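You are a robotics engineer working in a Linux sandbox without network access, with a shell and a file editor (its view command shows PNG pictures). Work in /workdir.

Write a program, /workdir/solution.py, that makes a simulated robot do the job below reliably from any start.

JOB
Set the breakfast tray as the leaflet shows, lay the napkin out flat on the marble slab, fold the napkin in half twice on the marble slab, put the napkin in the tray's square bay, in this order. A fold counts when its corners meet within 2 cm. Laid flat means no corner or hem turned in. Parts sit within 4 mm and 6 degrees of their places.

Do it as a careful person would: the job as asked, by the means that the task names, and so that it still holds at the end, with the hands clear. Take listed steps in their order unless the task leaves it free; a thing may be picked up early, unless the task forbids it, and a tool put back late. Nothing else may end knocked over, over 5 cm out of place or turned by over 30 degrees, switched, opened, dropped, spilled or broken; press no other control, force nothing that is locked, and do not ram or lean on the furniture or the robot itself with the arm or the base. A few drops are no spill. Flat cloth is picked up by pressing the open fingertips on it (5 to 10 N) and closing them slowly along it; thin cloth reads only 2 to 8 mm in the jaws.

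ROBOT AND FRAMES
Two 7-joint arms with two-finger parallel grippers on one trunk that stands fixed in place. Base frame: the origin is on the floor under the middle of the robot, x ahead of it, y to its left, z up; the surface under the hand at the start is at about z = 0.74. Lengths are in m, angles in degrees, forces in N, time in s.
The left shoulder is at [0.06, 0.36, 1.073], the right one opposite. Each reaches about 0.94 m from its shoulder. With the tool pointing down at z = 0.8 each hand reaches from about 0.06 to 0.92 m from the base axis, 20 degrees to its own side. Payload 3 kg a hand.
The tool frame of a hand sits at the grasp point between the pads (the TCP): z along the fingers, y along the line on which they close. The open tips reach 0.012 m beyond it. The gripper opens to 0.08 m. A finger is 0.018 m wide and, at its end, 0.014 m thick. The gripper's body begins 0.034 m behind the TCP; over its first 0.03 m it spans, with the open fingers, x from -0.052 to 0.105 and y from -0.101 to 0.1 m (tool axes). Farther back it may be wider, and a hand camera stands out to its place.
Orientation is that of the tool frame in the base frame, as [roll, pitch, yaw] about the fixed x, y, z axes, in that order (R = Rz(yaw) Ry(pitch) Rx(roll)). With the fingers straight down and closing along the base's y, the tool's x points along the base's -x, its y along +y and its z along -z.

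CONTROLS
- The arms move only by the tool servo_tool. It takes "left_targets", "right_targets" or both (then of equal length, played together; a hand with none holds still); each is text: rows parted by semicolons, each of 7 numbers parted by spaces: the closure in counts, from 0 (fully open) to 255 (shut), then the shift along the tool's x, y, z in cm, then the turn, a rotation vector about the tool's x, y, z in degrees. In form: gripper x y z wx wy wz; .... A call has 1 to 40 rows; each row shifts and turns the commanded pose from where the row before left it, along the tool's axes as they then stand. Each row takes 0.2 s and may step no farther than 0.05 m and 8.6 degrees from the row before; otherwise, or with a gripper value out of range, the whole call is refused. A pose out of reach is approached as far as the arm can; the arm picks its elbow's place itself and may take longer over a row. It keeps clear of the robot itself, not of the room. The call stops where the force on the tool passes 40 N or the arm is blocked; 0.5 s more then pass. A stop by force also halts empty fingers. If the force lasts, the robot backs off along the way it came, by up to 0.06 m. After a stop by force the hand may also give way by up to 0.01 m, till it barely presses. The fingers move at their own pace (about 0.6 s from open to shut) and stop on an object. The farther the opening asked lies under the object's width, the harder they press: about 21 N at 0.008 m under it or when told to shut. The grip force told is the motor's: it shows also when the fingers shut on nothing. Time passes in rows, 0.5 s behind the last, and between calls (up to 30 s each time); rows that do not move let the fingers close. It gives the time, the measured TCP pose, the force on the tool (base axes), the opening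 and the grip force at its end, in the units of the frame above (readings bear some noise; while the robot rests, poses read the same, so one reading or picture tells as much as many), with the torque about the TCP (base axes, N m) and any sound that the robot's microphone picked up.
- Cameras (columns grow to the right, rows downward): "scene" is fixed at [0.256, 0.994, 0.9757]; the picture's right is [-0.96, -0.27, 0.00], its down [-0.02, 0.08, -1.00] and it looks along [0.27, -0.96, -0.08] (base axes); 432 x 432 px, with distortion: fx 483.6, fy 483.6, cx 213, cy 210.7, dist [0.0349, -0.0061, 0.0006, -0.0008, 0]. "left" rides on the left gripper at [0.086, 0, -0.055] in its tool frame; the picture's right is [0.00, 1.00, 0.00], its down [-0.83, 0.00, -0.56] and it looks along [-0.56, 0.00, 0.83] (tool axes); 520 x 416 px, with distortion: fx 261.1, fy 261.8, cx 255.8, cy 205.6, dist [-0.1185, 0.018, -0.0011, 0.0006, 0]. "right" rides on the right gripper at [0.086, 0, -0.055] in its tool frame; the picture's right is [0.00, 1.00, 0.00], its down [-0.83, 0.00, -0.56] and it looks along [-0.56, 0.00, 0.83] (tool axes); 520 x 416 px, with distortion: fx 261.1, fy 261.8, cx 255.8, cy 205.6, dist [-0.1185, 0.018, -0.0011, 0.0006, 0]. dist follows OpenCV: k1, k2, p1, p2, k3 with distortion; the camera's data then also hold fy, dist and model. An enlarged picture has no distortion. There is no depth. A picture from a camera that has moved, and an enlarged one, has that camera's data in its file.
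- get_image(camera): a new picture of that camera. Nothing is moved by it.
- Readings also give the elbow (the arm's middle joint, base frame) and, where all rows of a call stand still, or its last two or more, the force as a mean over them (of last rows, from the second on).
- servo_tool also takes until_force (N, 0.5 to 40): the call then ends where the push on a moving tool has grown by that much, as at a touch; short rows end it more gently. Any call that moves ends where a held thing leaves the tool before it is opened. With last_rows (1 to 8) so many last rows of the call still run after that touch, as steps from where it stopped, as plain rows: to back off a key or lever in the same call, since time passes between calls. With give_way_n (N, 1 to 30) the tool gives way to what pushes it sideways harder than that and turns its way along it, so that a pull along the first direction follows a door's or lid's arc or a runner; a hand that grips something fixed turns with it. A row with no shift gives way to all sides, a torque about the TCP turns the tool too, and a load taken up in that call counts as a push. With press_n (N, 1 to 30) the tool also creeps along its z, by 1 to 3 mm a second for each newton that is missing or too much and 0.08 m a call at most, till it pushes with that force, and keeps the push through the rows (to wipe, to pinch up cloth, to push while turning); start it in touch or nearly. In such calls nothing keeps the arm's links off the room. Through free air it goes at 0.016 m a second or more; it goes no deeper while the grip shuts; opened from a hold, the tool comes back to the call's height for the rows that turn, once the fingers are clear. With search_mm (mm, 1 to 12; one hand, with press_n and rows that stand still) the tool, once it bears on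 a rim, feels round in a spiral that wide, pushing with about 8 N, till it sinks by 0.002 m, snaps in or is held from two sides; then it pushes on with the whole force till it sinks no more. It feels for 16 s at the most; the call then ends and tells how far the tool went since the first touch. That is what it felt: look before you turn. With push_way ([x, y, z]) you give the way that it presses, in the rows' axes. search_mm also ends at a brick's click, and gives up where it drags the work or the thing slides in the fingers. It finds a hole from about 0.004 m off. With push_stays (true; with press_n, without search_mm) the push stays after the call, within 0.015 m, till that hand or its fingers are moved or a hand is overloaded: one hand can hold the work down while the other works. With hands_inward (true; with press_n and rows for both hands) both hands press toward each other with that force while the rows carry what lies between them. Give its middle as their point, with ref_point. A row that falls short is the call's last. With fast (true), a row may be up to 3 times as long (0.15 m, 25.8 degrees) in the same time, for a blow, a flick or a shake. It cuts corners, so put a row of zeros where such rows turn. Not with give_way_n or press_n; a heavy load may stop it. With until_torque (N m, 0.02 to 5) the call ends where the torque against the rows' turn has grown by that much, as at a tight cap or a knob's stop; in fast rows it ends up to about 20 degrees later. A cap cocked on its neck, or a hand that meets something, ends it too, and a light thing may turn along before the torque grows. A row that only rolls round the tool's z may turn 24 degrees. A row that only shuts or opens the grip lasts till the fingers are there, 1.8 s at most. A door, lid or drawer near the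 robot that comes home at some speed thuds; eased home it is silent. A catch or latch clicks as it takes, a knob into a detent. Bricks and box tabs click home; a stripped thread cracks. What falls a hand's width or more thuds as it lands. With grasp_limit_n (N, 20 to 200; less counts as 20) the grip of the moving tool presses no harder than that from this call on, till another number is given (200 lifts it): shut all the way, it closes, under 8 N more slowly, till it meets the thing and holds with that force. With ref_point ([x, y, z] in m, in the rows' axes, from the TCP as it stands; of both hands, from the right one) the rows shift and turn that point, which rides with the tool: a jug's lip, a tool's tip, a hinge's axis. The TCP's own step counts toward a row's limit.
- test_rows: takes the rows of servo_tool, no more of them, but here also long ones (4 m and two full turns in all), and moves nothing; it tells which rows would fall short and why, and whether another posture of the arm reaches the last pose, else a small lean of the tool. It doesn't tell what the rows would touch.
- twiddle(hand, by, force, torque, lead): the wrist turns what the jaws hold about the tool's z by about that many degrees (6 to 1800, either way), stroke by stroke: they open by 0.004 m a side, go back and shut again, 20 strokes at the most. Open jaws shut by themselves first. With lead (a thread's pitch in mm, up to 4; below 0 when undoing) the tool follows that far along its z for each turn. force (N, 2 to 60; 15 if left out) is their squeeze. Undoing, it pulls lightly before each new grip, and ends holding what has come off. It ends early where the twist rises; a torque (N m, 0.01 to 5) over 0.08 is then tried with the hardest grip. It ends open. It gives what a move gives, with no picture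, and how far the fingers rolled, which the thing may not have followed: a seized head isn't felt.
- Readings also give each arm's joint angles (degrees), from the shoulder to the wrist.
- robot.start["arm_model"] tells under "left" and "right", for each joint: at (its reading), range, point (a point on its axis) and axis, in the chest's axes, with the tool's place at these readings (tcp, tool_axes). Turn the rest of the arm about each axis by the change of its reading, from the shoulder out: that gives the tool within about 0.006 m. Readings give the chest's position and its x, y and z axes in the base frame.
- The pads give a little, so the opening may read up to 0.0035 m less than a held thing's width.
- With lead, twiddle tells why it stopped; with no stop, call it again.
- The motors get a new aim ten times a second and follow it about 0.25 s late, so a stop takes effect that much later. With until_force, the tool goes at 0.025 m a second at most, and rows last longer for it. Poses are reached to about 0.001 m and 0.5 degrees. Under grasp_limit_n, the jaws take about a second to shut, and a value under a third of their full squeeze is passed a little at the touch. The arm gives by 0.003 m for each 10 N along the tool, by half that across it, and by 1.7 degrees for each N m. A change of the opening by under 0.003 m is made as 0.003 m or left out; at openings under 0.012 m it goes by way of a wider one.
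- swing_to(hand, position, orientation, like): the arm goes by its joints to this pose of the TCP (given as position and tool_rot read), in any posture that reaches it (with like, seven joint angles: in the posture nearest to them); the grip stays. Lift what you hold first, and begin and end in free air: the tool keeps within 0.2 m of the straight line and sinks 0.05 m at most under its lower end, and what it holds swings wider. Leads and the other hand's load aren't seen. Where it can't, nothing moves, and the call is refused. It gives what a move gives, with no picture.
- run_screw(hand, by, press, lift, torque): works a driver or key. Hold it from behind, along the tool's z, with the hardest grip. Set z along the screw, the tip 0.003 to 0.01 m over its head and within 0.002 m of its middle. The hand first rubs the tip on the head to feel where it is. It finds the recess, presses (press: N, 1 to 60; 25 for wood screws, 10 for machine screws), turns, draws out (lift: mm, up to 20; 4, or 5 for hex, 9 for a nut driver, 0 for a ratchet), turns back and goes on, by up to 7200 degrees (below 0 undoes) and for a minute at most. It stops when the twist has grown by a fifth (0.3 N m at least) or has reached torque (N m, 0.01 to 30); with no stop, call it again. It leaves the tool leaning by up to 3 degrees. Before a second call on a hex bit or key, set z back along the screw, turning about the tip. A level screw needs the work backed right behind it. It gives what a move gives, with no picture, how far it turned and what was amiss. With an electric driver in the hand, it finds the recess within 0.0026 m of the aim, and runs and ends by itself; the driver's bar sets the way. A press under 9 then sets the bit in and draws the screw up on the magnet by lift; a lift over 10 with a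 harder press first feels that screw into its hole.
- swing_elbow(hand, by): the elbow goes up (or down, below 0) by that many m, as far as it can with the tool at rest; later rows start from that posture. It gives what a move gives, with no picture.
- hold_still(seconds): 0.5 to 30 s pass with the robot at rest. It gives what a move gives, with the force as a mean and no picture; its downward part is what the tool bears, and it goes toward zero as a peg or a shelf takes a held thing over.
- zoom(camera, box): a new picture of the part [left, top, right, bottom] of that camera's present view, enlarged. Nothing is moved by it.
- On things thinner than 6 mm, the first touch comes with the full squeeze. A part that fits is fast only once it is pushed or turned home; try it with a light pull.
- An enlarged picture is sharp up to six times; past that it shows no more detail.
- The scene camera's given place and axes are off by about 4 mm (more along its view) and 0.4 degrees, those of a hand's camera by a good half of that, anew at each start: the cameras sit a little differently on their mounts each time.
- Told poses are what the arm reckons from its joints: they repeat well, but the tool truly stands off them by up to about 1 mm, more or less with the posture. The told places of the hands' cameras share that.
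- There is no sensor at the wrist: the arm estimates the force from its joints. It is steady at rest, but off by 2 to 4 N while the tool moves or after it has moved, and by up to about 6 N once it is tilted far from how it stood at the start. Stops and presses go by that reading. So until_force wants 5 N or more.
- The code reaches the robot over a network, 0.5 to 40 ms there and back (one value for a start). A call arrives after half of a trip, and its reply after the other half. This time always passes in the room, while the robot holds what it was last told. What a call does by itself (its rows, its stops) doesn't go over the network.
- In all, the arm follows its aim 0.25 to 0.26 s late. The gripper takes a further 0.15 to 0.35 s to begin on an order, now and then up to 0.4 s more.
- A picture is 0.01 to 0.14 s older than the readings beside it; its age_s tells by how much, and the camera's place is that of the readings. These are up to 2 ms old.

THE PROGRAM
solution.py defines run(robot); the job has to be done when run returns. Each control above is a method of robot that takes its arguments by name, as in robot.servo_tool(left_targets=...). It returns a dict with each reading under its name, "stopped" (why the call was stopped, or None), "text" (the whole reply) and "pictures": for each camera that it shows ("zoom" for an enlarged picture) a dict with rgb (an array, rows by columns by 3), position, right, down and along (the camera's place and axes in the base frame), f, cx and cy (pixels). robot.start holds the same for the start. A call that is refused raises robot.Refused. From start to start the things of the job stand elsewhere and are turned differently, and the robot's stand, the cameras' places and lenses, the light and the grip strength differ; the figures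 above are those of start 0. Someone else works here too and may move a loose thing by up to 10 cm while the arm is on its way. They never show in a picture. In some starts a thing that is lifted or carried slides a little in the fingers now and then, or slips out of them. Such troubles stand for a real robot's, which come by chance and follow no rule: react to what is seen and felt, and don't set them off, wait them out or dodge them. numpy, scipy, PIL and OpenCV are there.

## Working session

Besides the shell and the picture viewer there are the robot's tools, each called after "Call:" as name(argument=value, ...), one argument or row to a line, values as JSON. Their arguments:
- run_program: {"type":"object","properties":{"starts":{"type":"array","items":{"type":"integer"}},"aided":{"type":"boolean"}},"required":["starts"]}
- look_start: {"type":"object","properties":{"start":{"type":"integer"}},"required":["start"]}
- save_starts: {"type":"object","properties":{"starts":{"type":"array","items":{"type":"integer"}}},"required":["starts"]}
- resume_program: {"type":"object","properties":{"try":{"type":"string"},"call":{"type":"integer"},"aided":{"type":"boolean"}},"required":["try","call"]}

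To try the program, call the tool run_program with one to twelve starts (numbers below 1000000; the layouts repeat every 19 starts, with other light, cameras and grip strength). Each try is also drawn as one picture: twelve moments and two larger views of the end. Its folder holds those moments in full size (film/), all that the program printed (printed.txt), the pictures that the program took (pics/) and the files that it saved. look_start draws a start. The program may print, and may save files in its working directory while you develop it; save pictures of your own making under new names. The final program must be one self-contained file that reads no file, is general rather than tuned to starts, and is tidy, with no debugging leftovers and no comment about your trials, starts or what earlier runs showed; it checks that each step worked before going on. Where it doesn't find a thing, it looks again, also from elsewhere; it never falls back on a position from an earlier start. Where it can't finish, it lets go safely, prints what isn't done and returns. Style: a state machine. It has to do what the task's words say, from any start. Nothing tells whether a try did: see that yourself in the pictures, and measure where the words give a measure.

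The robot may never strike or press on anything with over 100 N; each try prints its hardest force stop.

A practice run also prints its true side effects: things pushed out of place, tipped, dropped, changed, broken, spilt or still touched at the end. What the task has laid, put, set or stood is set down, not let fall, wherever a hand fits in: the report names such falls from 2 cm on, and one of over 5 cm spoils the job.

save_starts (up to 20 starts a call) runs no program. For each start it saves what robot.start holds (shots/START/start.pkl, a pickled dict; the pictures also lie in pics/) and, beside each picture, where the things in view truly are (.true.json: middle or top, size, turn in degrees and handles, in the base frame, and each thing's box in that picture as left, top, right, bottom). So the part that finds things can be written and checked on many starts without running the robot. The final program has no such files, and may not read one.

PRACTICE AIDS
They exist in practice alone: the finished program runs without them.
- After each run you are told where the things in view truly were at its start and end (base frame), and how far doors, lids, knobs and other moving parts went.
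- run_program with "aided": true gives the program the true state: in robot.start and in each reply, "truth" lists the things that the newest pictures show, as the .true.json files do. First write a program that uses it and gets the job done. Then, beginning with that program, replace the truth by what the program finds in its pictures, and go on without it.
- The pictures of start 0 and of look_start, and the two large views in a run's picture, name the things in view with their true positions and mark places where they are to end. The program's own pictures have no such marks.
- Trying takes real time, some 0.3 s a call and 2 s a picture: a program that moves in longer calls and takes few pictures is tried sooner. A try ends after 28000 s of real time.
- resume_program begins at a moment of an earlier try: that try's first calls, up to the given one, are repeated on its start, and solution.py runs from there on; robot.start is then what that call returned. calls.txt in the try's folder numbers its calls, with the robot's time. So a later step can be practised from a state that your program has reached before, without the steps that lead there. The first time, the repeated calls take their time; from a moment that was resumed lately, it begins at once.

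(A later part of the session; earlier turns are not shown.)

```bash
cd /workdir && cat src/10_base.py src/90_job.py
```

```text
"""Sets the breakfast tray, lays the napkin flat, folds it twice and puts it in the tray's bay."""
import collections
import contextlib
import copy
import enum
import itertools

import cv2
import numpy as np
from scipy import ndimage, optimize
from scipy.spatial.transform import Rotation

TABLE = 0.74
UP = np.array([0.0, 0.0, 1.0])
HANDS = ("left", "right")
SIDE = {"left": 1, "right": -1}
OTHER = {"left": "right", "right": "left"}
SHOULDER = {"left": np.array([0.06, 0.36]), "right": np.array([0.06, -0.36])}
WRIST_RANGE = {"left": (-195, 105), "right": (-105, 195)}
OPEN = 0.08
TIP = 0.012
CAMERA_AT = np.array([0.0855, 0.0, -0.054])
CAMERA_PITCH = 34.0


class Trouble(Exception):
    """A step did not work out."""


# ---------------------------------------------------------------- geometry

def unit(degrees):
    a = np.radians(degrees)
    return np.stack([np.cos(a), np.sin(a)], -1)


def bearing(v):
    v = np.asarray(v)
    return np.degrees(np.arctan2(v[..., 1], v[..., 0]))


def wrap(degrees, period=360.0):
    return (degrees + period / 2) % period - period / 2


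def norm(v):
    return np.linalg.norm(v, axis=-1)


def lift(xy, z):
    xy = np.asarray(xy, float)[..., :2]
    return np.concatenate([xy, np.broadcast_to(z, xy.shape[:-1])[..., None]], -1)


def to_world(frame, points):
    """Points given in a planar frame (x, y, heading) as points of the base frame."""
    points = np.array(points, float)
    points[..., :2] = frame[:2] + points[..., :1] * unit(frame[2]) + points[..., 1:2] * unit(frame[2] + 90)
    return points


def to_frame(frame, points):
    points = np.array(points, float)
    d = points[..., :2] - frame[:2]
    points[..., :2] = np.stack([d @ unit(frame[2]), d @ unit(frame[2] + 90)], -1)
    return points


def turned(v, about, degrees):
    return Rotation.from_rotvec(np.multiply(about, degrees), degrees=True).apply(v)


def pose(xy, z, yaw, pitch=0.0, lean=(0.0, 0.0)):
    """A tool pose as (x, y, z, yaw, tilt about x, tilt about y).

    Yaw is the way the camera faces. Pitch tilts the wrist that way, about the closing line; lean tilts it
    toward a direction of the base frame, by the vector's length in degrees.
    """
    toward = pitch * unit(yaw) + lean
    return np.array([xy[0], xy[1], z, yaw, -toward[1], toward[0]], float)


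def shifted(p, dx=0.0, dy=0.0, dz=0.0):
    return p + [dx, dy, dz, 0, 0, 0]


def at_height(p, z):
    return shifted(p, dz=z - p[2])


def axes(p):
    tilt = Rotation.from_rotvec([p[4], p[5], 0], degrees=True)
    return (tilt * Rotation.from_euler("z", p[3], degrees=True)).as_matrix() @ np.diag([-1.0, 1.0, -1.0])


def pose_from(position, rot, near_yaw):
    matrix = Rotation.from_euler("xyz", rot, degrees=True).as_matrix()
    up = -matrix[:, 2]
    axis = np.cross([0, 0, 1], up)
    tilt = axis / max(norm(axis), 1e-9) * np.arccos(np.clip(up[2], -1, 1))
    yaw = bearing(-(Rotation.from_rotvec(-tilt).as_matrix() @ matrix)[:, 0])
    return np.array([*position, near_yaw + wrap(yaw - near_yaw), *np.degrees(tilt[:2])])


def viewpoint(target, distance, yaw, slant=0.0):
    """The pose whose camera looks at a table point from that far, slanted from straight down."""
    p = pose((0, 0), 0, yaw, CAMERA_PITCH - slant)
    back = np.array([*(-np.sin(np.radians(slant)) * unit(yaw)), np.cos(np.radians(slant))])
    p[:3] = lift(target, TABLE) + distance * back - axes(p) @ CAMERA_AT
    return p


def wrist_allows(hand, p):
    low, high = WRIST_RANGE[hand]
    return low <= p[3] - bearing(p[:2] - SHOULDER[hand]) <= high


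# ---------------------------------------------------------------- pictures

def box_points(x, y, z):
    return np.array([[a, b, c] for a in x for b in y for c in z])


class View:
    """A picture of a hand camera with its place, corrected by that camera's calibration.

    Its tones are the logs of red over green and of green over blue, both zero on marble, and of the brightness.
    """

    def __init__(self, picture, tool, opening, correction, white):
        self.rgb, self.white = picture["rgb"], white
        self.size = np.array(self.rgb.shape[1::-1])
        self.focal = np.array([picture["f"], picture.get("fy", picture["f"])])
        self.middle = np.array([picture["cx"], picture["cy"]])
        self.dist = np.array(picture.get("dist", np.zeros(5)), float)
        self.told_position = np.array(picture["position"], float)
        self.told_axes = np.array([picture["right"], picture["down"], picture["along"]], float).T
        self.tool, self.opening, self.floor = tool, opening, 0.0
        self.correct(correction)
        self.free = self._unhidden()
        log = np.log(cv2.GaussianBlur(self.rgb.astype(np.float32), (0, 0), 0.9) + 8)
        red, green, blue = np.moveaxis(log, -1, 0)
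        self.tones = np.float32(np.stack([red - green - white[0], green - blue - white[1], log.mean(-1)], -1))

    def correct(self, correction):
        """Applies a shift and a turn of the camera on its mount, and a shift in the base frame."""
        self.correction = correction
        self.position = self.told_position + self.told_axes @ correction[:3] + correction[6:]
        self.axes = self.told_axes @ Rotation.from_rotvec(correction[3:6]).as_matrix()

    def project(self, points):
        d = np.float32((np.asarray(points) - self.position) @ self.axes)
        depth = np.maximum(d[..., 2], 1e-3)
        x, y = np.clip(d[..., 0] / depth, -2, 2), np.clip(d[..., 1] / depth, -2, 2)
        k1, k2, p1, p2, _ = self.dist.tolist()
        r2 = x * x + y * y
        k = 1 + k1 * r2 + k2 * r2 * r2
        bent = [x * k + 2 * p1 * x * y + p2 * (r2 + 2 * x * x), y * k + p1 * (r2 + 2 * y * y) + 2 * p2 * x * y]
        return np.stack(bent, -1) * self.focal + self.middle

    def ground(self, pixels, z=TABLE):
        """Where the rays of these pixels meet the level z."""
        flat = ((np.asarray(pixels, float) - self.middle) / self.focal).reshape(-1, 1, 2)
        rays = lift(cv2.undistortPoints(flat, np.eye(3), self.dist)[:, 0], 1.0) @ self.axes.T
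        return (self.position + rays * ((z - self.position[2]) / rays[:, 2:]))[:, :2]

    def _unhidden(self):
        """The pixels that the hand's own fingers and body leave free."""
        free = np.ones(self.rgb.shape[:2], np.uint8)
        gap = self.opening / 2
        blocks = [box_points((-0.03, 0.022), (y, y + 0.04), (-0.04, -0.032)) for y in np.arange(-0.1, 0.09, 0.04)]
        for s in (-1, 1):
            pad = box_points((-0.011, 0.011), (s * (gap - 0.002), s * (gap + 0.016)), (-0.009, 0.014))
            root = box_points((-0.012, 0.012), (s * (gap + 0.004), s * (gap + 0.028)), (-0.04, -0.026))
            blocks += [pad, np.vstack([pad[::2], root])]
        for block in blocks:
            self._hide(free, self.tool[:3] + block @ axes(self.tool).T)
        free[[0, -1]] = free[:, [0, -1]] = 0
        return free

    def _hide(self, free, points):
        cv2.fillConvexPoly(free, cv2.convexHull(np.round(self.project(points)).astype(np.int32)), 0)

    def behind(self, bodies, floor=0.0):
        """The same view without what lies under the floor, or what these bodies, each given by its points, cover."""
        view = copy.copy(self)
        view.free, view.floor = self.free.copy(), floor
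        for points in bodies:
            self._hide(view.free, points)
        return view

    def sample(self, image, pixels, border=cv2.BORDER_REPLICATE):
        flat = np.asarray(pixels, np.float32).reshape(-1, 2)
        padded = np.pad(flat, ((0, -len(flat) % 512), (0, 0))).reshape(-1, 512, 2)
        values = cv2.remap(image, padded, None, cv2.INTER_LINEAR, borderMode=border)
        return values.reshape(-1, *image.shape[2:])[:len(flat)].reshape(*pixels.shape[:-1], *image.shape[2:])

    def sees(self, pixels):
        return self.sample(self.free, pixels, cv2.BORDER_CONSTANT) > 0

    def tones_at(self, points):
        """The tones at these points, and which of the points are in sight."""
        pixels = self.project(points)
        return self.sample(self.tones, pixels), self.sees(pixels) & (points[..., 2] > self.floor)

    def contrast(self, points, normals, reach, sharp=False):
        """How plainly an edge shows across each point, from 0 to 1, and which of the points are in sight.

        With sharp, what goes on changing outside the edge, as in soft shade or in print, does not count.
        """
        weights = np.float32([2.5, 2.0, 1.0])
        (inner, seen), (outer, seen_too) = (self.tones_at(points + s * reach * normals) for s in (-1, 1))
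        step = norm((inner - outer) * weights)
        noise = norm((self.tones_at(points + 3 * reach * normals)[0] - outer) * weights) if sharp else 0.0
        return (step - noise) / (step + noise + 0.15), seen & seen_too


def make_grid(low, high, step):
    x, y = (np.arange(a, b + step / 2, step) for a, b in zip(low, high))
    return np.stack(np.meshgrid(x, y, indexing="ij"), -1)


# ---------------------------------------------------------------- the arms

def counts(opening):
    return int(round(np.clip(255 * (1 - opening / OPEN), 0, 255)))


class Arms:
    """Moves the hands to poses of the base frame and takes their pictures."""

    def __init__(self, robot):
        self.robot = robot
        self.reading = robot.start
        self.aim = {hand: np.zeros(6) for hand in HANDS}
        self.aim = {hand: self.measured(hand) for hand in HANDS}
        self.closure = {hand: counts(self.opening(hand)) for hand in HANDS}
        self.correction = {hand: np.zeros(9) for hand in HANDS}
        self.white = {hand: np.array([0.11, 0.12]) for hand in HANDS}
        self.lens = {}

    def measured(self, hand):
        return pose_from(self.reading[hand + "_position"], self.reading[hand + "_tool_rot"], self.aim[hand][3])

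    def opening(self, hand):
        return self.reading[hand + "_grip_width"]

    def force(self, hand):
        return np.array(self.reading.get(hand + "_mean force", self.reading[hand + "_force"]))

    def _track(self, paths, step, turn):
        """The poses, row by row, that take each hand through its waypoints in step with the other."""
        tracks = {hand: [self.aim[hand]] for hand in paths}
        for goals in zip(*paths.values()):
            spans = [goal - track[-1] for goal, track in zip(goals, tracks.values())]
            n = max(max(norm(s[:3]) / step, np.hypot(s[3], norm(s[4:])) * 1.15 / turn) for s in spans)
            n = max(1, int(np.ceil(n - 1e-6)))
            for span, track in zip(spans, tracks.values()):
                start = track[-1]
                track += [start + span * (i + 1) / n for i in range(n)]
        return tracks

    def _rows(self, hand, track, closure=None):
        """The rows of a track, in the course of which the fingers go evenly to the closure, if one is given."""
        rows = []
        closures = np.linspace(self.closure[hand], self.closure[hand] if closure is None else closure, len(track))
        for a, b, fingers in zip(track, track[1:], closures[1:]):
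            shift = axes(a).T @ (b[:3] - a[:3]) * 100
            turn = Rotation.from_matrix(axes(a).T @ axes(b)).as_rotvec(degrees=True)
            rows.append(f"{fingers:.0f} " + " ".join(f"{v:.4f}" for v in (*shift, *turn)))
        return rows

    def _servo(self, rows, **options):
        self.reading = self.robot.servo_tool(**{h + "_targets": ";".join(r) for h, r in rows.items()}, **options)
        if "40 N" in (self.reading["stopped"] or ""): print("HARD", self.reading["clock"], options, self.reading["stopped"][:150])  #dev
        return self.reading["stopped"]

    def move_both(self, paths, step=0.045, turn=8.4, settle=0, **options):
        """Runs the waypoints of one hand or both. Tells why the move ended early, or None."""
        tracks = self._track(paths, step, turn)
        tracks = {hand: track + [track[-1]] * settle for hand, track in tracks.items()}
        for first in range(0, len(next(iter(tracks.values()))) - 1, 40):
            part = {hand: track[first:first + 41] for hand, track in tracks.items()}
            stopped = self._servo({hand: self._rows(hand, track) for hand, track in part.items()}, **options)
            for hand, track in part.items():
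                self.aim[hand] = track[-1]
                miss = self.measured(hand) - track[-1]
                if stopped or norm(miss[:3]) > 0.003 or norm(miss[3:]) > 1.5:
                    self.aim[hand] = self.measured(hand)
                if not stopped and (norm(miss[:3]) > 0.012 or norm(miss[3:]) > 5):
                    stopped = "fell short"
                    print("SHORT", hand, miss, track[-1], [l for l in self.reading["text"].split("\n") if "reach" in l or hand + "_joint" in l])  #dev
            if stopped:
                return stopped
        return None

    def move(self, hand, *waypoints, **options):
        return self.move_both({hand: waypoints}, **options)

    def contorted(self, hand):
        joints = self.reading[hand + "_joint angles"]
        print("  joints", hand, joints)  #dev
        return max(abs(joints[2]), abs(joints[4])) > 75

    def swing(self, hand, goal):
        """Goes to the goal by the joints, into the posture that the arm began with."""
        rot = Rotation.from_matrix(axes(goal)).as_euler("xyz", degrees=True)
        try:
            self.reading = self.robot.swing_to(hand=hand, position=goal[:3].tolist(), orientation=rot.tolist(),
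                                               like=list(self.robot.start[hand + "_joint angles"]))
        except self.robot.Refused as refusal:
            raise Trouble(f"the {hand} arm finds no way back") from refusal
        self.aim[hand] = goal.copy()
        self.aim[hand] = self.measured(hand)
        print("  SWING", hand, self.aim[hand], self.reading[hand + "_joint angles"])  #dev

    def home_in(self, hand, goal, tolerance=0.0006):
        """Takes out what a free hand's measured pose still lacks of the goal."""
        for _ in range(3):
            miss = goal - self.measured(hand)
            if norm(miss[:3]) < tolerance and norm(miss[3:]) < 0.6:
                break
            if self.move(hand, self.aim[hand] + miss, settle=1):
                return
        self.aim[hand] = goal.copy()

    def reaches(self, paths):
        """Whether the arms can follow these waypoints from where they are."""
        if not all(wrist_allows(hand, p) for hand, path in paths.items() for p in path):
            return False
        tracks = self._track(paths, 0.15, 30)
        rows = {hand + "_targets": ";".join(self._rows(hand, track)) for hand, track in tracks.items()}
        try:
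            return "fall short" not in self.robot.test_rows(**rows)["text"]
        except self.robot.Refused:
            return False

    def set_opening(self, hand, opening):
        """The opening that the next move goes to."""
        self.closure[hand] = counts(opening)

    def grip(self, hands, *openings, **options):
        """Takes the fingers of these hands through the openings while the arms stand still."""
        for hand in hands:
            self.set_opening(hand, openings[-1])
        return self._servo({hand: [f"{counts(w)} 0 0 0 0 0 0" for w in openings] for hand in hands}, **options)

    def spread_fingers(self, hand, goal, opening, steps, **options):
        """Opens the fingers evenly while the hand moves to the goal."""
        rows = self._rows(hand, np.linspace(self.aim[hand], goal, steps + 1), counts(opening))
        self.set_opening(hand, opening)
        self._servo({hand: rows + self._rows(hand, [goal] * 3)}, **options)
        self.aim[hand] = self.measured(hand)

    def look(self, hand):
        picture = self.robot.get_image(camera=hand)["pictures"][hand]
        return View(picture, self.measured(hand), self.opening(hand), self.correction[hand], self.white[hand])

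    def zoom(self, hand, points):
        """An enlarged picture that takes in these points, as far as the camera sees them."""
        whole = self.lens.get(hand) or self.look(hand)
        self.lens[hand] = whole
        tool = self.measured(hand)
        in_tool = (np.reshape(points, (-1, 3)) - tool[:3]) @ axes(tool)
        pixels = whole.project(whole.tool[:3] + in_tool @ axes(whole.tool).T)
        low, high = np.clip(pixels.min(0), 0, whole.size), np.clip(pixels.max(0), 0, whole.size)
        span = whole.size * np.clip(np.max((high - low) / whole.size), 0.17, 1.0)
        corner = np.clip((low + high - span) / 2, 0, whole.size - span)
        box = [int(v) for v in (*corner, *(corner + span))]
        picture = self.robot.zoom(camera=hand, box=box)["pictures"]["zoom"]
        return View(picture, tool, self.opening(hand), self.correction[hand], self.white[hand])

# ---------------------------------------------------------------- the job

class State(enum.Enum):
    LOOK_ROUND = "finding the slab, the tray and the leaflet"
    CALIBRATE = "calibrating the hand cameras"
    FIND_PARTS = "finding the parts"
    SET_PART = "seating a part"
    FREE_PART = "putting a held part aside"
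    CHECK_TRAY = "checking the tray"
    READ_NAPKIN = "looking at the napkin"
    SPREAD = "laying the napkin flat"
    SMOOTH = "smoothing the napkin's corners"
    FOLD_ONCE = "making the first fold"
    TURN_STRIP = "turning the napkin"
    FOLD_TWICE = "making the second fold"
    LINE_UP = "bringing the napkin to the tray"
    STOW = "putting the napkin in the bay"
    CENTRE = "centring the napkin in the bay"
    FREE_NAPKIN = "letting go of the napkin"
    LAST_CHECK = "checking the finished tray"
    DONE = "done"


class Job:
    """The state machine. The step of each state gives the next state, or raises Trouble."""

    OUTLOOKS = ((0.56, -0.1), (0.5, -0.22), (0.62, 0.0))
    CALIBRATION_VIEWS = (((-0.05, 0.4, 20, 8), (-0.05, 0.3, 100, 25), (-0.08, 0.36, 170, 10), (-0.02, 0.27, 60, 15)),
                         ((0.04, 0.3, 0, 15), (-0.12, 0.28, 140, 15), (0.0, 0.34, -30, 20)))

    def __init__(self, robot):
        self.cell = Cell(robot)
        self.arms, self.room = self.cell.arms, self.cell.room
        self.setter, self.napkin = TraySetter(self.cell), NapkinHandler(self.cell)
        self.visits, self.tries = collections.Counter(), collections.Counter()
        self.outlook, self.smoothed, self.stowed = [], False, False
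        # For each state: its step, the state that follows a trouble, and how often it may be entered.
        self.states = {
            State.LOOK_ROUND: (self.look_round, State.LOOK_ROUND, len(self.OUTLOOKS)),
            State.CALIBRATE: (self.calibrate_cameras, State.CALIBRATE, 2),
            State.FIND_PARTS: (self.find_parts, State.FIND_PARTS, 16),
            State.SET_PART: (self.set_part, State.FREE_PART, 30),
            State.FREE_PART: (self.free_part, State.FREE_PART, 14),
            State.CHECK_TRAY: (self.check_tray, State.CHECK_TRAY, 18),
            State.READ_NAPKIN: (self.read_napkin, State.FREE_NAPKIN, 70),
            State.SPREAD: (self.spread, State.FREE_NAPKIN, 12),
            State.SMOOTH: (self.smooth, State.FREE_NAPKIN, 20),
            State.FOLD_ONCE: (self.fold_once, State.FREE_NAPKIN, 7),
            State.TURN_STRIP: (self.turn_strip, State.FREE_NAPKIN, 10),
            State.FOLD_TWICE: (self.fold_twice, State.FREE_NAPKIN, 6),
            State.LINE_UP: (self.line_up, State.FREE_NAPKIN, 8),
            State.STOW: (self.stow, State.FREE_NAPKIN, 6),
            State.CENTRE: (self.centre, State.FREE_NAPKIN, 5),
            State.FREE_NAPKIN: (self.free_napkin, State.FREE_NAPKIN, 16),
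            State.LAST_CHECK: (self.last_check, State.LAST_CHECK, 3),
        }

    def run(self):
        state = State.LOOK_ROUND
        while state is not State.DONE:
            step, after_trouble, most = self.states[state]
            self.visits[state] += 1
            if self.visits[state] > most:
                return self.give_up(state)
            print("==", state.name, self.arms.reading["clock"])  #dev
            try:
                before = state  #dev
                state = step()
                watch(self, before)  #dev
            except (Trouble, self.arms.robot.Refused) as trouble:
                print(f"Trouble while {state.value}: {trouble}.")
                state = after_trouble
        print("The tray is set, and the napkin lies folded in its bay.")

    def give_up(self, state):
        """Sets down what is held, takes the hands clear and says what is not done."""
        for free in (self.setter.free_hands, self.napkin.free_hands, self.clear_hands) if self.room.relief else ():
            with contextlib.suppress(Trouble, self.arms.robot.Refused):
                free()
        undone = [f"seat the {name}" for name in ORDER if name not in self.setter.seated]
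        if not self.stowed:
            undone += ["lay the napkin flat and fold it once", "fold it a second time", "put it in the bay"][self.napkin.folds:]
        print(f"Gave up {state.value}. Not done: {', '.join(undone) or 'the last check'}.")

    def clear_hands(self):
        for hand in HANDS:
            self.cell.park(hand)

    # the room

    def look_round(self):
        arms, room = self.arms, self.room
        arms.move_both({hand: [at_height(arms.aim[hand], 1.08), Cell.parking(hand)] for hand in HANDS})
        arms.move("right", viewpoint(self.OUTLOOKS[self.visits[State.LOOK_ROUND] - 1], 0.5, 0, 16), settle=2)
        views = self.outlook
        views.append(arms.look("right"))
        room.slab, slab_score = fit_outline(views, slab_edges(), np.array([0.57, 0.0, 0.0]), 0.2, 6)
        room.tray, tray_score = fit_outline(views, tray_edges(0.015), np.append(room.on_slab(0, -0.35), 0), 0.12, 30)
        arms.move("right", viewpoint(room.on_slab(0.02, 0), 0.45, 10, 30), settle=2)
        views.append(arms.look("right"))
        room.leaflet, leaflet_score = fit_outline(views, leaflet_edges(), np.append(room.on_slab(0.16, 0), 0), 0.14, 15)
        print("slab", room.slab, slab_score, room.tray, tray_score, room.leaflet, leaflet_score)  #dev
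        _SC["S"] = room.slab  #dev
        if slab_score < 0.15 or min(tray_score, leaflet_score) < 0.28:
            raise Trouble("they do not all show")
        room.chart()
        return State.CALIBRATE

    def calibrate_camera(self, hand):
        """Finds how that camera sits on its mount, and its colour cast. Gives the views that were taken for it."""
        grid, views = to_world(self.room.slab * [1, 1, 0], make_grid((-0.2, -0.22), (0.12, 0.22), 0.001)), []
        for spots in self.CALIBRATION_VIEWS:
            views += self.cell.views(hand, *[(x, 0, far, -SIDE[hand] * yaw, slant) for x, far, yaw, slant in spots])
            correction = calibrate(views, grid) if views else None
            if correction is not None:
                self.arms.correction[hand], self.arms.white[hand] = correction, marble_tint(views, grid[::4, ::4])
                print("calib", hand, len(views), correction, self.arms.white[hand])  #dev
                return views
        raise Trouble(f"the {hand} camera's views of the slab do not agree")

    def calibrate_cameras(self):
        room, views = self.room, self.outlook
        above = self.calibrate_camera("right")[0]
        for view in views:
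            view.correct(self.arms.correction["right"])
        room.slab = fit_outline(views, slab_edges(), room.slab, 0.012, 1)[0]
        room.tray = fit_outline(views, tray_edges(0.008), room.tray, 0.012, 2)[0]
        room.leaflet = fit_outline(views, leaflet_edges(), room.leaflet, 0.012, 2)[0]
        sheet = find_sheet(above, self.napkin.ground(), 0)
        if sheet:
            room.napkin = sheet.points
        room.chart()
        self.calibrate_camera("left")
        return State.FIND_PARTS

    # the tray

    def find_parts(self):
        self.setter.survey()
        return State.SET_PART

    def set_part(self):
        name = next((name for name in ORDER if name not in self.setter.seated), None)
        if name is None:
            return State.CHECK_TRAY
        self.tries[name] += 1
        print(name)  #dev
        if self.tries[name] > 2 and not self.stowed: self.setter.check_tray = lambda: 0; print("SKIP", name); return self.turn_to_napkin()  #dev
        self.setter.set_part(name)
        return State.SET_PART

    def free_part(self):
        self.setter.free_hands()
        return State.CHECK_TRAY

    def check_tray(self):
        self.setter.check_tray()
        return self.turn_to_napkin() if len(self.setter.seated) == len(ORDER) else State.FIND_PARTS

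    # the napkin

    def turn_to_napkin(self):
        self.room.napkin = np.zeros((0, 2))
        self.room.chart()
        return State.READ_NAPKIN

    def read_napkin(self):
        """Sees how the napkin lies, which tells whether the last step worked and what comes next."""
        napkin = self.napkin
        sheet = napkin.survey()
        if not self.smoothed and (napkin.lies_folded(1) or napkin.lies_folded(2) or measures(sheet, NAPKIN, NAPKIN)):
            return State.SMOOTH
        if napkin.lies_folded(2):
            if napkin.in_bay():
                return State.LAST_CHECK
            if norm(napkin.off_bay()) < 0.05:
                return State.CENTRE
            return State.STOW if napkin.lined_up() else State.LINE_UP
        if napkin.lies_folded(1):
            return State.FOLD_TWICE if napkin.points_ahead() else State.TURN_STRIP
        return State.FOLD_ONCE if napkin.lies_flat() else State.SPREAD

    def spread(self):
        self.smoothed = False
        self.napkin.spread()
        return State.READ_NAPKIN

    def smooth(self):
        self.smoothed = True
        if self.napkin.folds:
            self.napkin.smooth_fold()
        else:
            self.napkin.smooth_spread()
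        return State.READ_NAPKIN

    def fold_once(self):
        self.napkin.fold_once()
        self.smoothed = False
        return State.READ_NAPKIN

    def turn_strip(self):
        self.napkin.turn_strip()
        return State.READ_NAPKIN

    def fold_twice(self):
        self.napkin.fold_twice()
        self.smoothed = False
        return State.READ_NAPKIN

    def line_up(self):
        self.setter.find_tray()
        self.room.chart()
        self.napkin.line_up()
        return State.READ_NAPKIN

    def stow(self):
        self.napkin.stow()
        return State.READ_NAPKIN

    def centre(self):
        self.napkin.centre_in_bay()
        return State.READ_NAPKIN

    def free_napkin(self):
        self.napkin.free_hands()
        return State.READ_NAPKIN

    def last_check(self):
        self.stowed = True
        self.setter.check_tray()
        if len(self.setter.seated) < len(ORDER):
            return State.DONE  #dev
            return State.FIND_PARTS
        self.clear_hands()
        return State.DONE


def run(robot):
    Job(robot).run()
```

```bash
cd /workdir && cat src/40_room.py src/60_cloth.py src/30_parts.py
```

```text
# ---------------------------------------------------------------- the room and the way through it

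def box_skin(x, y, z, gap=0.011):
    ticks = [np.linspace(*side, int(abs(side[1] - side[0]) / gap) + 2) for side in (x, y, z)]
    points = np.stack(np.meshgrid(*ticks, indexing="ij"), -1)
    inner = np.zeros(points.shape[:3], bool)
    inner[1:-1, 1:-1, 1:-1] = True
    return points[~inner]


PALM = np.concatenate([box_skin((-0.027, 0.027), (-0.102, 0.102), (-0.065, -0.034), 0.008),
                       box_skin((-0.033, 0.033), (-0.102, 0.102), (-0.11, -0.065)),
                       box_skin((-0.053, -0.027), (-0.018, 0.018), (-0.085, -0.046), 0.008),
                       box_skin((0.075, 0.112), (-0.015, 0.015), (-0.09, -0.05), 0.008),
                       box_skin((0.03, 0.075), (-0.006, 0.006), (-0.1, -0.068)),
                       box_skin((-0.055, 0.055), (-0.095, 0.095), (-0.16, -0.11), 0.02),
                       box_skin((-0.06, 0.06), (-0.06, 0.06), (-0.28, -0.16), 0.02)])


def hand_points(opening):
    """The skin of a hand in its tool frame."""
    finger = np.concatenate([box_skin((-0.009, 0.009), (0, 0.015), (-0.01, TIP), 0.008),
                             box_skin((-0.011, 0.011), (0, 0.022), (-0.023, -0.01), 0.008),
                             box_skin((-0.012, 0.012), (0, 0.028), (-0.034, -0.023), 0.008)]) + [0, opening / 2, 0]
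    return np.concatenate([PALM, finger, finger * [1, -1, 1]])


def arm_strain(hand, p):
    """Zero where the arm is at ease in this pose; it grows as the arm is stretched or folded, to 1 at its limit."""
    stretch = norm(p[:3] - 0.21 * axes(p)[:, 2] - lift(SHOULDER[hand], 1.073))
    folded = norm(p[:2] - 0.3 * axes(p)[:2, 2] - SHOULDER[hand])
    return max((stretch - 0.72) / 0.08, (0.38 - folded) / 0.13, 0.0)


class Room:
    """Where the things stand, and the heights that a hand has to stay above."""

    CELL = 0.0025
    LOW, HIGH = np.array([0.1, -0.9]), np.array([1.15, 0.9])
    MARGINS = (0.003, 0.006, 0.01, 0.015, 0.022)
    WALL = 0.393

    def __init__(self):
        self.slab = self.tray = self.leaflet = None
        self.parts = {}
        self.napkin, self.napkin_height = np.zeros((0, 2)), 0.055
        self.grid = make_grid(self.LOW, self.HIGH, self.CELL)
        self.relief = {}

    def on_slab(self, x=0.0, y=0.0):
        return to_world(self.slab, [x, y])

    def cells(self, points):
        index = np.round((points[..., :2] - self.LOW) / self.CELL).astype(int)
        return tuple(np.clip(index[..., i], 0, self.grid.shape[i] - 1) for i in (0, 1))

    def under_leaflet(self, points, margin=0.0):
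        x, y = np.moveaxis(to_frame(self.leaflet, points[..., :2]), -1, 0)
        return (x > -margin) & (x < LEAFLET_DEPTH + margin) & (np.abs(y) < LEAFLET_WIDTH / 2 + margin)

    def chart(self, without=()):
        """Draws the heights anew, leaving out the named things."""
        top = np.full(self.grid.shape[:2], TABLE, np.float32)

        def raise_to(where, z):
            np.maximum(top, np.where(where, z, 0), out=top)

        x, y = np.moveaxis(to_frame(self.slab, self.grid), -1, 0)
        beside = (y > 0.475) | (y < -0.49)
        raise_to(beside & (x > -0.2), TABLE + 0.075)
        raise_to(beside & (x > 0.1), np.minimum(TABLE + (x - 0.1) * 1.88, 1.01))
        x, y = np.moveaxis(to_frame(self.leaflet, self.grid), -1, 0)
        raise_to(self.under_leaflet(self.grid), TABLE + np.minimum(x / LEAFLET_RISE[0], LEAFLET_FACE) * LEAFLET_RISE[2])
        x, y = np.abs(np.moveaxis(to_frame(self.tray, self.grid), -1, 0))
        on_tray = (x < TRAY[0] / 2) & (y < TRAY[1] / 2)
        in_bay = np.abs(to_frame(self.tray, self.grid) - BAY).max(-1) < BAY_SIDE / 2
        raise_to(on_tray, np.where(in_bay, TRAY_FLOOR, DECK))
        raise_to(on_tray & (x > TRAY[0] / 2 - 0.01) & (y < 0.042), 0.773)
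        if "napkin" not in without:
            cloth = np.zeros(top.shape, np.uint8)
            cloth[self.cells(self.napkin)] = 1
            raise_to(cv2.dilate(cloth, np.ones((3, 3))) > 0, TABLE + self.napkin_height)
        for name, (foot, axis) in self.parts.items():
            if name not in without:
                shape = SHAPES[name]
                along = np.linspace(0, shape.height, 12)
                for h, r in zip(along, shape.radius_at(along)):
                    centre = foot + axis * h
                    patch = tuple(slice(max(i - 13, 0), i + 14) for i in self.cells(centre))
                    disc = norm(self.grid[patch] - centre[:2]) < r + 0.001
                    top[patch] = np.maximum(top[patch], disc * (centre[2] + r * norm(axis[:2])))
        for margin in self.MARGINS:
            size = 2 * round(margin / self.CELL) + 1
            self.relief[margin] = cv2.dilate(top, cv2.getStructuringElement(cv2.MORPH_ELLIPSE, (size, size)))

    def headroom(self, p, skin, margin):
        """How far a hand's skin at this pose is above whatever lies within that margin of it."""
        points = p[:3] + skin @ axes(p).T
        return np.min(points[:, 2] - self.relief[margin][self.cells(points)])

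    def off_wall(self, p, skin):
        return self.slab[0] + self.WALL - p[0] - np.max(skin @ axes(p)[0])

    def clearance(self, p, skin):
        """The widest of the margins that the hand keeps at this pose."""
        return next((m for m in self.MARGINS[::-1]
                     if self.off_wall(p, skin) > m and self.headroom(p, skin, m) > min(m, 0.004)), 0.0)

    def routes(self, start, goal, skin, floor):
        """Ways from one pose to another that skim over everything, the lowest and shortest first."""
        middle = (start + goal) / 2
        vias = [[]] + [[np.append(self.on_slab(x, y), middle[2:])] for x in (-0.17, -0.08, 0.0, 0.08)
                       for y in to_frame(self.slab, middle[:2])[1] + np.array([-0.1, 0.0, 0.1])]
        vias += [[np.append(middle[:2], start[2:])], [np.append(middle[:2], goal[2:])]]
        found = []
        for via in vias:
            track = [start]
            for a, b in zip([start, *via], [*via, goal]):
                n = int(max(norm((b - a)[:2]) / 0.023, norm((b - a)[3:]) / 7)) + 1
                track += list(np.linspace(a, b, n + 1)[1:])
            track = np.array(track)
            gaps = [self.off_wall(p, skin) for p in track]
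            if min(gaps) < min(0.015, gaps[0], gaps[-1]) - 0.001:
                continue
            need = np.array([p[2] - self.headroom(p, skin, 0.022) + 0.011 for p in track])
            need = ndimage.maximum_filter1d(np.maximum(need, floor), 3)
            run = np.append(0, np.cumsum(norm(np.diff(track[:, :2], axis=0)) + 1e-4))
            need[[0, -1]] = np.maximum(need[[0, -1]], [start[2], goal[2]])
            track[:, 2] = np.max(need - 0.8 * np.abs(run - run[:, None]), 1)
            if floor > TABLE + 0.11:
                track[:, 2] = np.maximum(track[:, 2], np.linspace(start[2], goal[2], len(track)))
            cost = np.sum(track[:, 2] - floor + 0.012)
            found.append((cost, [track[0], *track, track[-1], goal] if track[0, 2] > start[2] + 0.004 else [*track[1:], goal]))
        return [path for _, path in sorted(found, key=lambda item: item[0])]


class Cell:
    """The arms in the room: moves that keep clear of things, and looks at them."""

    CRUISE = TABLE + 0.13

    def __init__(self, robot):
        self.arms, self.room = Arms(robot), Room()

    @staticmethod
    def parking(hand):
        return pose((0.42, 0.56 * SIDE[hand]), 1.07, 0)

    def travel(self, hand, goal, skin=None, floor=CRUISE):
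        """Takes a hand to the goal over everything charted. False where the arm has no way there."""
        arms = self.arms
        if not wrist_allows(hand, goal):
            return False
        if skin is None:
            skin = hand_points(max(arms.opening(hand), OPEN * (1 - arms.closure[hand] / 255)))
        for path in self.room.routes(arms.aim[hand], goal, skin, floor)[:4]:
            stride, highest = max(3, len(path) // 10), np.argmax([p[2] for p in path])
            if arms.reaches({hand: path[highest % stride:-1:stride] + [goal]}):
                stopped = arms.move(hand, *path, step=0.03, settle=2)
                if stopped:
                    raise Trouble(f"the {hand} hand was stopped on its way ({stopped})")
                return True
        return False

    def park(self, hand):
        """Takes the hand out of the way and the arm to its usual posture."""
        arms, goal = self.arms, self.parking(hand)
        if norm((arms.aim[hand] - goal)[:3]) > 0.02:
            self.room.chart()
            if not self.travel(hand, goal):
                arms.move(hand, at_height(arms.aim[hand], 1.05))
                arms.swing(hand, goal)
            elif arms.contorted(hand):
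                arms.swing(hand, goal)

    def view(self, hand, target, distance, yaw, slant):
        """A picture of the target from about that direction, or None where the arm cannot get there."""
        self.park(OTHER[hand])
        self.arms.set_opening(hand, OPEN)
        for nearer, flatter, turn in ((1, 0, 0), (1, 12, 0), (0.85, 20, 0), (0.85, 12, 25), (0.85, 12, -25)):
            p = viewpoint(target, distance * nearer, yaw + turn, slant + flatter)
            if self.room.clearance(p, hand_points(OPEN)) > 0.02 and self.travel(hand, p):
                return self.arms.look(hand)
        return None

    def views(self, hand, *spots):
        """Pictures of slab places, each given as x, y, distance, yaw and slant."""
        views = [self.view(hand, self.room.on_slab(x, y), *way) for x, y, *way in spots]
        return [view for view in views if view]
# ---------------------------------------------------------------- finding the napkin

NAPKIN = 0.32
CHECK, BAND, FIRST_BAND = 0.0333, 0.0148, 0.002
CLOTH = TABLE + 0.002
KINDS = ((0, 0), (1, 0), (1, 1), (0, 1))

Corner = collections.namedtuple("Corner", "frame kind score")
Sheet = collections.namedtuple("Sheet", "frame size fill points")


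def gingham(points, kind, blur=0.003):
    """How deeply the napkin is dyed at points given from one of its corners; the kind tells which corner it is."""
    along = np.where(kind, NAPKIN - points, points)
    band = np.clip((BAND / 2 - np.abs(wrap(along - FIRST_BAND, CHECK))) / blur + 0.5, 0, 1)
    inside = np.clip((NAPKIN / 2 - np.abs(along - NAPKIN / 2)) / blur + 0.5, 0, 1)
    return np.float32(band.mean(-1) * inside.prod(-1))


def dye_at(view, points, z=CLOTH):
    """What a view shows at these points: 0 for cream or no cloth, 0.5 for pink, 1 for red; and which are in sight."""
    tones, seen = view.tones_at(lift(points, z))
    return np.float32(np.interp(redness(tones), (0.05, 0.13, 0.35, 0.65), (0, 0.5, 0.5, 1))), seen


def corner_weight(points):
    """How much each point about a corner counts: the cloth by its tip, and more so the bare ground beside it."""
    beyond, within = norm(np.minimum(points, 0)), norm(np.maximum(points, 0))
    ground = (beyond > 0.003) & (beyond < 0.019) & (within < 0.05)
    return np.float32(np.where(ground, 4.0, (beyond <= 0.003) & (within < 0.062)))


def fit_patch(view, points, dyes, weights, frame, shift, turn, z=CLOTH):
    """The frame near the given one at which the view shows these dyes best, and how well, up to 1."""
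    step = min(0.003, shift / 2)
    frames = frames_around(frame, (shift, shift, turn), (step, step, 1200 * step))
    while True:
        ahead, left = (unit(frames[:, None, 2] + angle) for angle in (0, 90))
        shown, seen = dye_at(view, frames[:, None, :2] + points[:, :1] * ahead + points[:, 1:] * left, z)
        misfit = np.where(seen, (np.minimum(shown, dyes.max()) - dyes) ** 2, 0.04)
        scores = 1 - misfit @ weights / weights.sum() / 0.07
        frame = frames[scores.argmax()]
        if step < 0.0006:
            return frame, scores.max()
        step /= 2.5
        steps = np.array([step, step, 1200 * step])
        frames = frames_around(frame, 2 * steps, steps)


def fit_corner(view, corner, shift=0.004, turn=8):
    """The corner where the view shows it. One of no kind is just a square end of cloth, of any number of layers."""
    points = make_grid((-0.018, -0.018), (0.068, 0.068), 0.003).reshape(-1, 2)
    points = points[corner_weight(points) > 0]
    weights = corner_weight(points)
    if corner.kind:
        dyes = gingham(points, corner.kind)
    else:
        dyes = np.float32(0.5 * np.clip(points / 0.003 + 0.5, 0, 1).prod(-1))
        weights = np.where(weights > 1, weights, 0.5)
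    frame, score = fit_patch(view, points, dyes, weights, corner.frame, shift, turn)
    return Corner(frame, corner.kind, score)


def sheet_corner(sheet, far, hand):
    """The corner of a sheet's rectangle at its far or near end, on that hand's side."""
    signs = np.array([1 if far else -1, SIDE[hand]])
    return Corner(np.append(to_world(sheet.frame, signs * sheet.size / 2), sheet.frame[2] + bearing(-signs) - 45), None, 0)


def find_sheet(view, grid, heading, z=CLOTH):
    """The ground that the napkin covers, with the rectangle round it, turned nearest to that heading; or None."""
    step = norm(grid[1, 0] - grid[0, 0])
    shown, seen = dye_at(view, grid, z)
    dyed = cv2.morphologyEx(np.uint8((shown > 0.25) & seen), cv2.MORPH_OPEN, np.ones((3, 3)))
    reach = round(0.02 / step)
    disc = cv2.getStructuringElement(cv2.MORPH_ELLIPSE, (2 * reach + 1,) * 2)
    labels, count = ndimage.label(cv2.morphologyEx(np.pad(dyed, reach + 1), cv2.MORPH_CLOSE, disc))
    if not count:
        return None
    covered = ndimage.binary_fill_holes(labels == 1 + np.bincount(labels.ravel())[1:].argmax())
    points = grid[covered[reach + 1:-reach - 1, reach + 1:-reach - 1]]
    if len(points) * step ** 2 < 0.004:
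        return None
    middle, _, angle = cv2.minAreaRect(np.float32(points))
    frame = np.array([*middle, heading + wrap(angle - heading, 90)])
    size = np.ptp(to_frame(frame, points), axis=0)
    return Sheet(frame, size, len(points) * step ** 2 / np.prod(size + step / 2), points)


def top_corner(view, corner, z):
    """The tip of the top layer near a folded napkin's corner, by the run of its checks, and how well they fit."""
    points = make_grid((0.018, 0.018), (0.085, 0.085), 0.003).reshape(-1, 2)
    frame, score = fit_patch(view, points, gingham(points, corner.kind), np.ones(len(points)), corner.frame, 0.015, 7, z)
    return Corner(frame, corner.kind, score)


def find_corners(view, low, high):
    """The corners of the napkin that lie open on bare ground within these bounds, the plainest first."""
    grid, around = make_grid(low - 0.072, high + 0.072, 0.002), make_grid((-0.072, -0.072), (0.072, 0.072), 0.002)
    shown, seen = dye_at(view, grid)
    plan = np.float32(np.where(seen, shown, 0.2))
    choices = [(heading, kind) for heading in np.arange(0, 360, 7.5) for kind in KINDS]
    misfits = []
    for heading, kind in choices:
        points = to_frame(np.array([0, 0, heading]), around)
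        weights = corner_weight(points)
        misfits.append(cv2.matchTemplate(plan, gingham(points, kind, 0.005), cv2.TM_SQDIFF,
                                         mask=np.sqrt(weights / weights.sum())))
    least, choice = np.min(misfits, 0), np.argmin(misfits, 0)
    corners = []
    for i, j in np.argwhere((least == ndimage.minimum_filter(least, 21)) & (least < 0.04)):
        heading, kind = choices[choice[i, j]]
        corners.append(fit_corner(view, Corner(np.append(grid[i + 36, j + 36], heading), kind, 0)))
    return sorted(corners, key=lambda corner: -corner.score)
# ---------------------------------------------------------------- finding the round parts

class Shape:
    """A round part: its profile (radius, height), rims and ring of holes in mm, and its colour against the marble."""

    def __init__(self, profile, rims, tint, tint_spread, holes=0.0):
        self.profile, self.rims = np.array(profile) / 1000, np.reshape(rims, (-1, 2)) / 1000
        self.radius, self.height = self.profile.max(0)
        self.holes = holes / 1000
        self.tint, self.tint_spread = np.array(tint), np.array(tint_spread)
        self.skin = np.concatenate([lift(r * unit(np.arange(0, 360, 5)), z) for r, z in self.profile])
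        self.outlines = np.array([self._outline(slant) for slant in range(0, 181, 2)])

    def radius_at(self, height):
        return np.interp(height, self.profile[:, 1], self.profile[:, 0])

    def body(self, foot, axis):
        """The points of the part's skin as it stands at that foot, along that axis."""
        across = np.cross(axis, [0.6, 0.8, 0.3])
        across /= norm(across)
        return foot + self.skin[::3] @ np.array([across, np.cross(axis, across), axis])

    def _outline(self, slant):
        """Points and outward normals of the edges that show from this far off the part's axis."""
        s, c = np.sin(np.radians(slant)), np.cos(np.radians(slant))
        plane = np.array([[0, 1, 0], [-c, 0, s]])
        offsets = self.skin - [0, 0, self.height / 2]
        flat = offsets @ plane.T / (0.13 - offsets @ [s, 0, c])[:, None]
        first = cv2.convexHull(flat.astype(np.float32), returnPoints=False)[:, 0]
        second = np.roll(first, -1)
        middle = (self.skin[first] + self.skin[second]) / 2
        on_skin = norm(middle[:, :2]) < self.radius_at(middle[:, 2]) + 0.001
        run = np.append(0, np.cumsum(norm(flat[second] - flat[first]) * on_skin + 1e-12))
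        at = np.interp(np.linspace(0, run[-1], 48, endpoint=False) + run[-1] / 96, run, np.arange(len(run)))
        a, b, share = first[at.astype(int)], second[at.astype(int)], (at % 1)[:, None]
        points = [self.skin[a] + share * (self.skin[b] - self.skin[a])]
        normals = [unit(bearing(flat[b] - flat[a]) - 90) @ plane]
        for r, z in self.rims:
            outward = lift(unit(np.arange(0, 360, 20)), 0.0)
            points.append(r * outward + [0, 0, z])
            normals.append(outward)
        return np.concatenate(points), np.concatenate(normals)

    def edges(self, view, feet, axis):
        """The edge points and normals of the part at each of these places, as the view has them."""
        sight = view.position - feet - axis * self.height / 2
        rise = np.sum(sight * axis, -1, keepdims=True)
        toward = sight - rise * axis + 1e-9
        slant = np.degrees(np.arctan2(norm(toward), rise[:, 0]))
        toward /= norm(toward)[:, None]
        frames = np.stack([toward, np.cross(axis, toward), np.broadcast_to(axis, toward.shape)], 1)
        table = self.outlines[np.round(slant / 2).astype(int)] @ frames[:, None]
        return table[:, 0] + feet[:, None], table[:, 1]

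    def colour_match(self, view, points, normals, feet, axis):
        """How well the colours within the outline suit the part, from 0 to 1."""
        top = (feet + axis * self.height * 0.85)[:, None]
        inside, seen = view.tones_at(top + (points[:, :48:4] - top) * np.tile([0.3, 0.6, 0.85], 4)[:, None])
        around = view.tones_at(points[:, :48:4] + 0.006 * normals[:, :48:4])[0]
        tone = np.sum(inside * seen[..., None], 1) / np.maximum(seen.sum(1), 1)[:, None]
        tone[:, 2] -= np.median(around[..., 2], 1)
        return 1 / (1 + (norm((tone - self.tint) / self.tint_spread) / 2.2) ** 4)

    def score(self, views, feet, axis, reach, coloured=True):
        """How well the part at each of these places agrees with the views, from 0 to 1."""
        total, weight = np.zeros(len(feet)), np.zeros(len(feet))
        for view in views:
            points, normals = self.edges(view, feet, axis)
            contrast, seen = view.contrast(points, normals, reach, sharp=coloured)
            if coloured:
                contrast, seen = contrast[:, :48], seen[:, :48]
            share = np.mean(contrast * seen, 1)
            total += share * self.colour_match(view, points, normals, feet, axis) if coloured else share
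            weight += seen.mean(1)
        return total / np.maximum(weight, 0.7)

    def likely(self, views, feet, most=1200):
        """The places at which some view shows about the part's colour."""
        misfit = np.full(len(feet), np.inf)
        ring = lift(unit(np.arange(0, 360, 90)), 0.0)
        for view in views:
            top = (feet + UP * self.height * 0.85)[:, None]
            inside, seen = view.tones_at(top + ring * self.radius * 0.6)
            around = view.tones_at(top + ring * (self.radius + 0.012))[0]
            tone = inside.mean(1) - np.median(around, 1) * [0, 0, 1]
            off = norm((tone - self.tint) / self.tint_spread)
            misfit = np.minimum(misfit, np.where(seen.all(1), off, np.inf))
        return feet[np.argsort(misfit)[:most]]

    def refine(self, views, foot, axis=UP, steps=(0.001, 0.0004, 0.00015)):
        """The place near this one, on the same level, at which the edges fit best."""
        for step in steps:
            feet = foot + lift(make_grid((-3, -3), (3, 3), 1).reshape(-1, 2) * step, 0.0)
            foot = feet[self.score(views, feet, axis, max(0.0007, 1.5 * step), coloured=False).argmax()]
        return foot

    def hole_match(self, view, feet):
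        """How plainly the six dark holes show in the top of the upright part at each place, from 0 to 1."""
        rings = lift(self.holes * np.array([1, 0.4, 1.5])[:, None, None] * unit(np.arange(0, 360, 10)), self.height)
        shade = view.tones_at(feet[:, None, None] + rings)[0][..., 2].reshape(-1, 3, 6, 6)
        plain = np.concatenate([np.roll(shade[:, 0], 3, 2), shade[:, 1], shade[:, 2]], 1)
        depth = np.max(np.sort(plain, 1)[:, 1] - np.sort(shade[:, 0], 1)[:, -2], 1)
        return np.tanh(np.maximum(depth, 0) / 0.08)

    def find_close(self, view, foot):
        """Where a close view shows the upright part, within a centimetre of this place, and how well."""
        feet = foot + lift(make_grid((-0.01, -0.01), (0.01, 0.01), 0.0008).reshape(-1, 2), 0.0)
        if self.holes:
            scores = self.hole_match(view, feet)
            if scores.max() > 0.65:
                return feet[scores.argmax()], scores.max()
        foot = self.refine([view], feet[self.score([view], feet, UP, 0.0015, coloured=False).argmax()])
        return foot, self.score([view], foot[None], UP, 0.0012, coloured=False)[0]

    def find(self, views, feet):
        """The best of these places for the upright part, and its score."""
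        feet = self.likely(views, feet)
        foot = self.refine(views, feet[self.score(views, feet, UP, 0.003).argmax()])
        return foot, self.score(views, foot[None], UP, 0.002)[0]


CUP = [(19.8, 0), (20.5, 3), (20.7, 8), (12, 20), (19, 27), (24.3, 45), (23.5, 46)]
EGG = [(6, 0), (12, 3), (17, 9), (20.2, 16), (21.2, 23), (20.5, 32), (17.5, 41), (12, 49), (7.5, 52.5), (2, 54)]
POT = [(20, 0), (22.1, 2.5), (21.9, 35), (20.5, 41), (20.5, 51), (19.8, 52)]
SHAKER = [(13.7, 0), (15, 2), (14.8, 45), (13.9, 53.6), (9.9, 58)]
SHAPES = {
    "egg cup": Shape(CUP, [(20.4, 46)], (0.25, 1.1, -0.5), (0.07, 0.3, 0.5)),
    "egg": Shape(EGG, [], (0.25, 0.26, 0.0), (0.035, 0.04, 0.4)),
    "honey pot": Shape(POT, [], (0.19, 0.8, -0.2), (0.08, 0.16, 0.4)),
    "beaker": Shape([(22, 0), (22.7, 1.5), (27.1, 65.5), (26, 66)], [(23.6, 66)], (-0.42, -0.4, -1.1), (0.15, 0.12, 0.6)),
    "butter pot": Shape([(15, 0), (16.3, 2), (16.8, 28)], [(13.4, 28)], (0.04, 0.44, -0.2), (0.05, 0.1, 0.3)),
    "salt shaker": Shape(SHAKER, [], (0.02, 0.02, 0.3), (0.04, 0.05, 0.3), holes=5.0),
    "pepper shaker": Shape(SHAKER, [], (0.03, 0.0, -0.65), (0.05, 0.06, 0.3)),
    "egg rest": Shape([(27, 0), (27, 18)], [(20, 18)], (0.21, 0.34, -0.45), (0.06, 0.08, 0.35)),
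}
```

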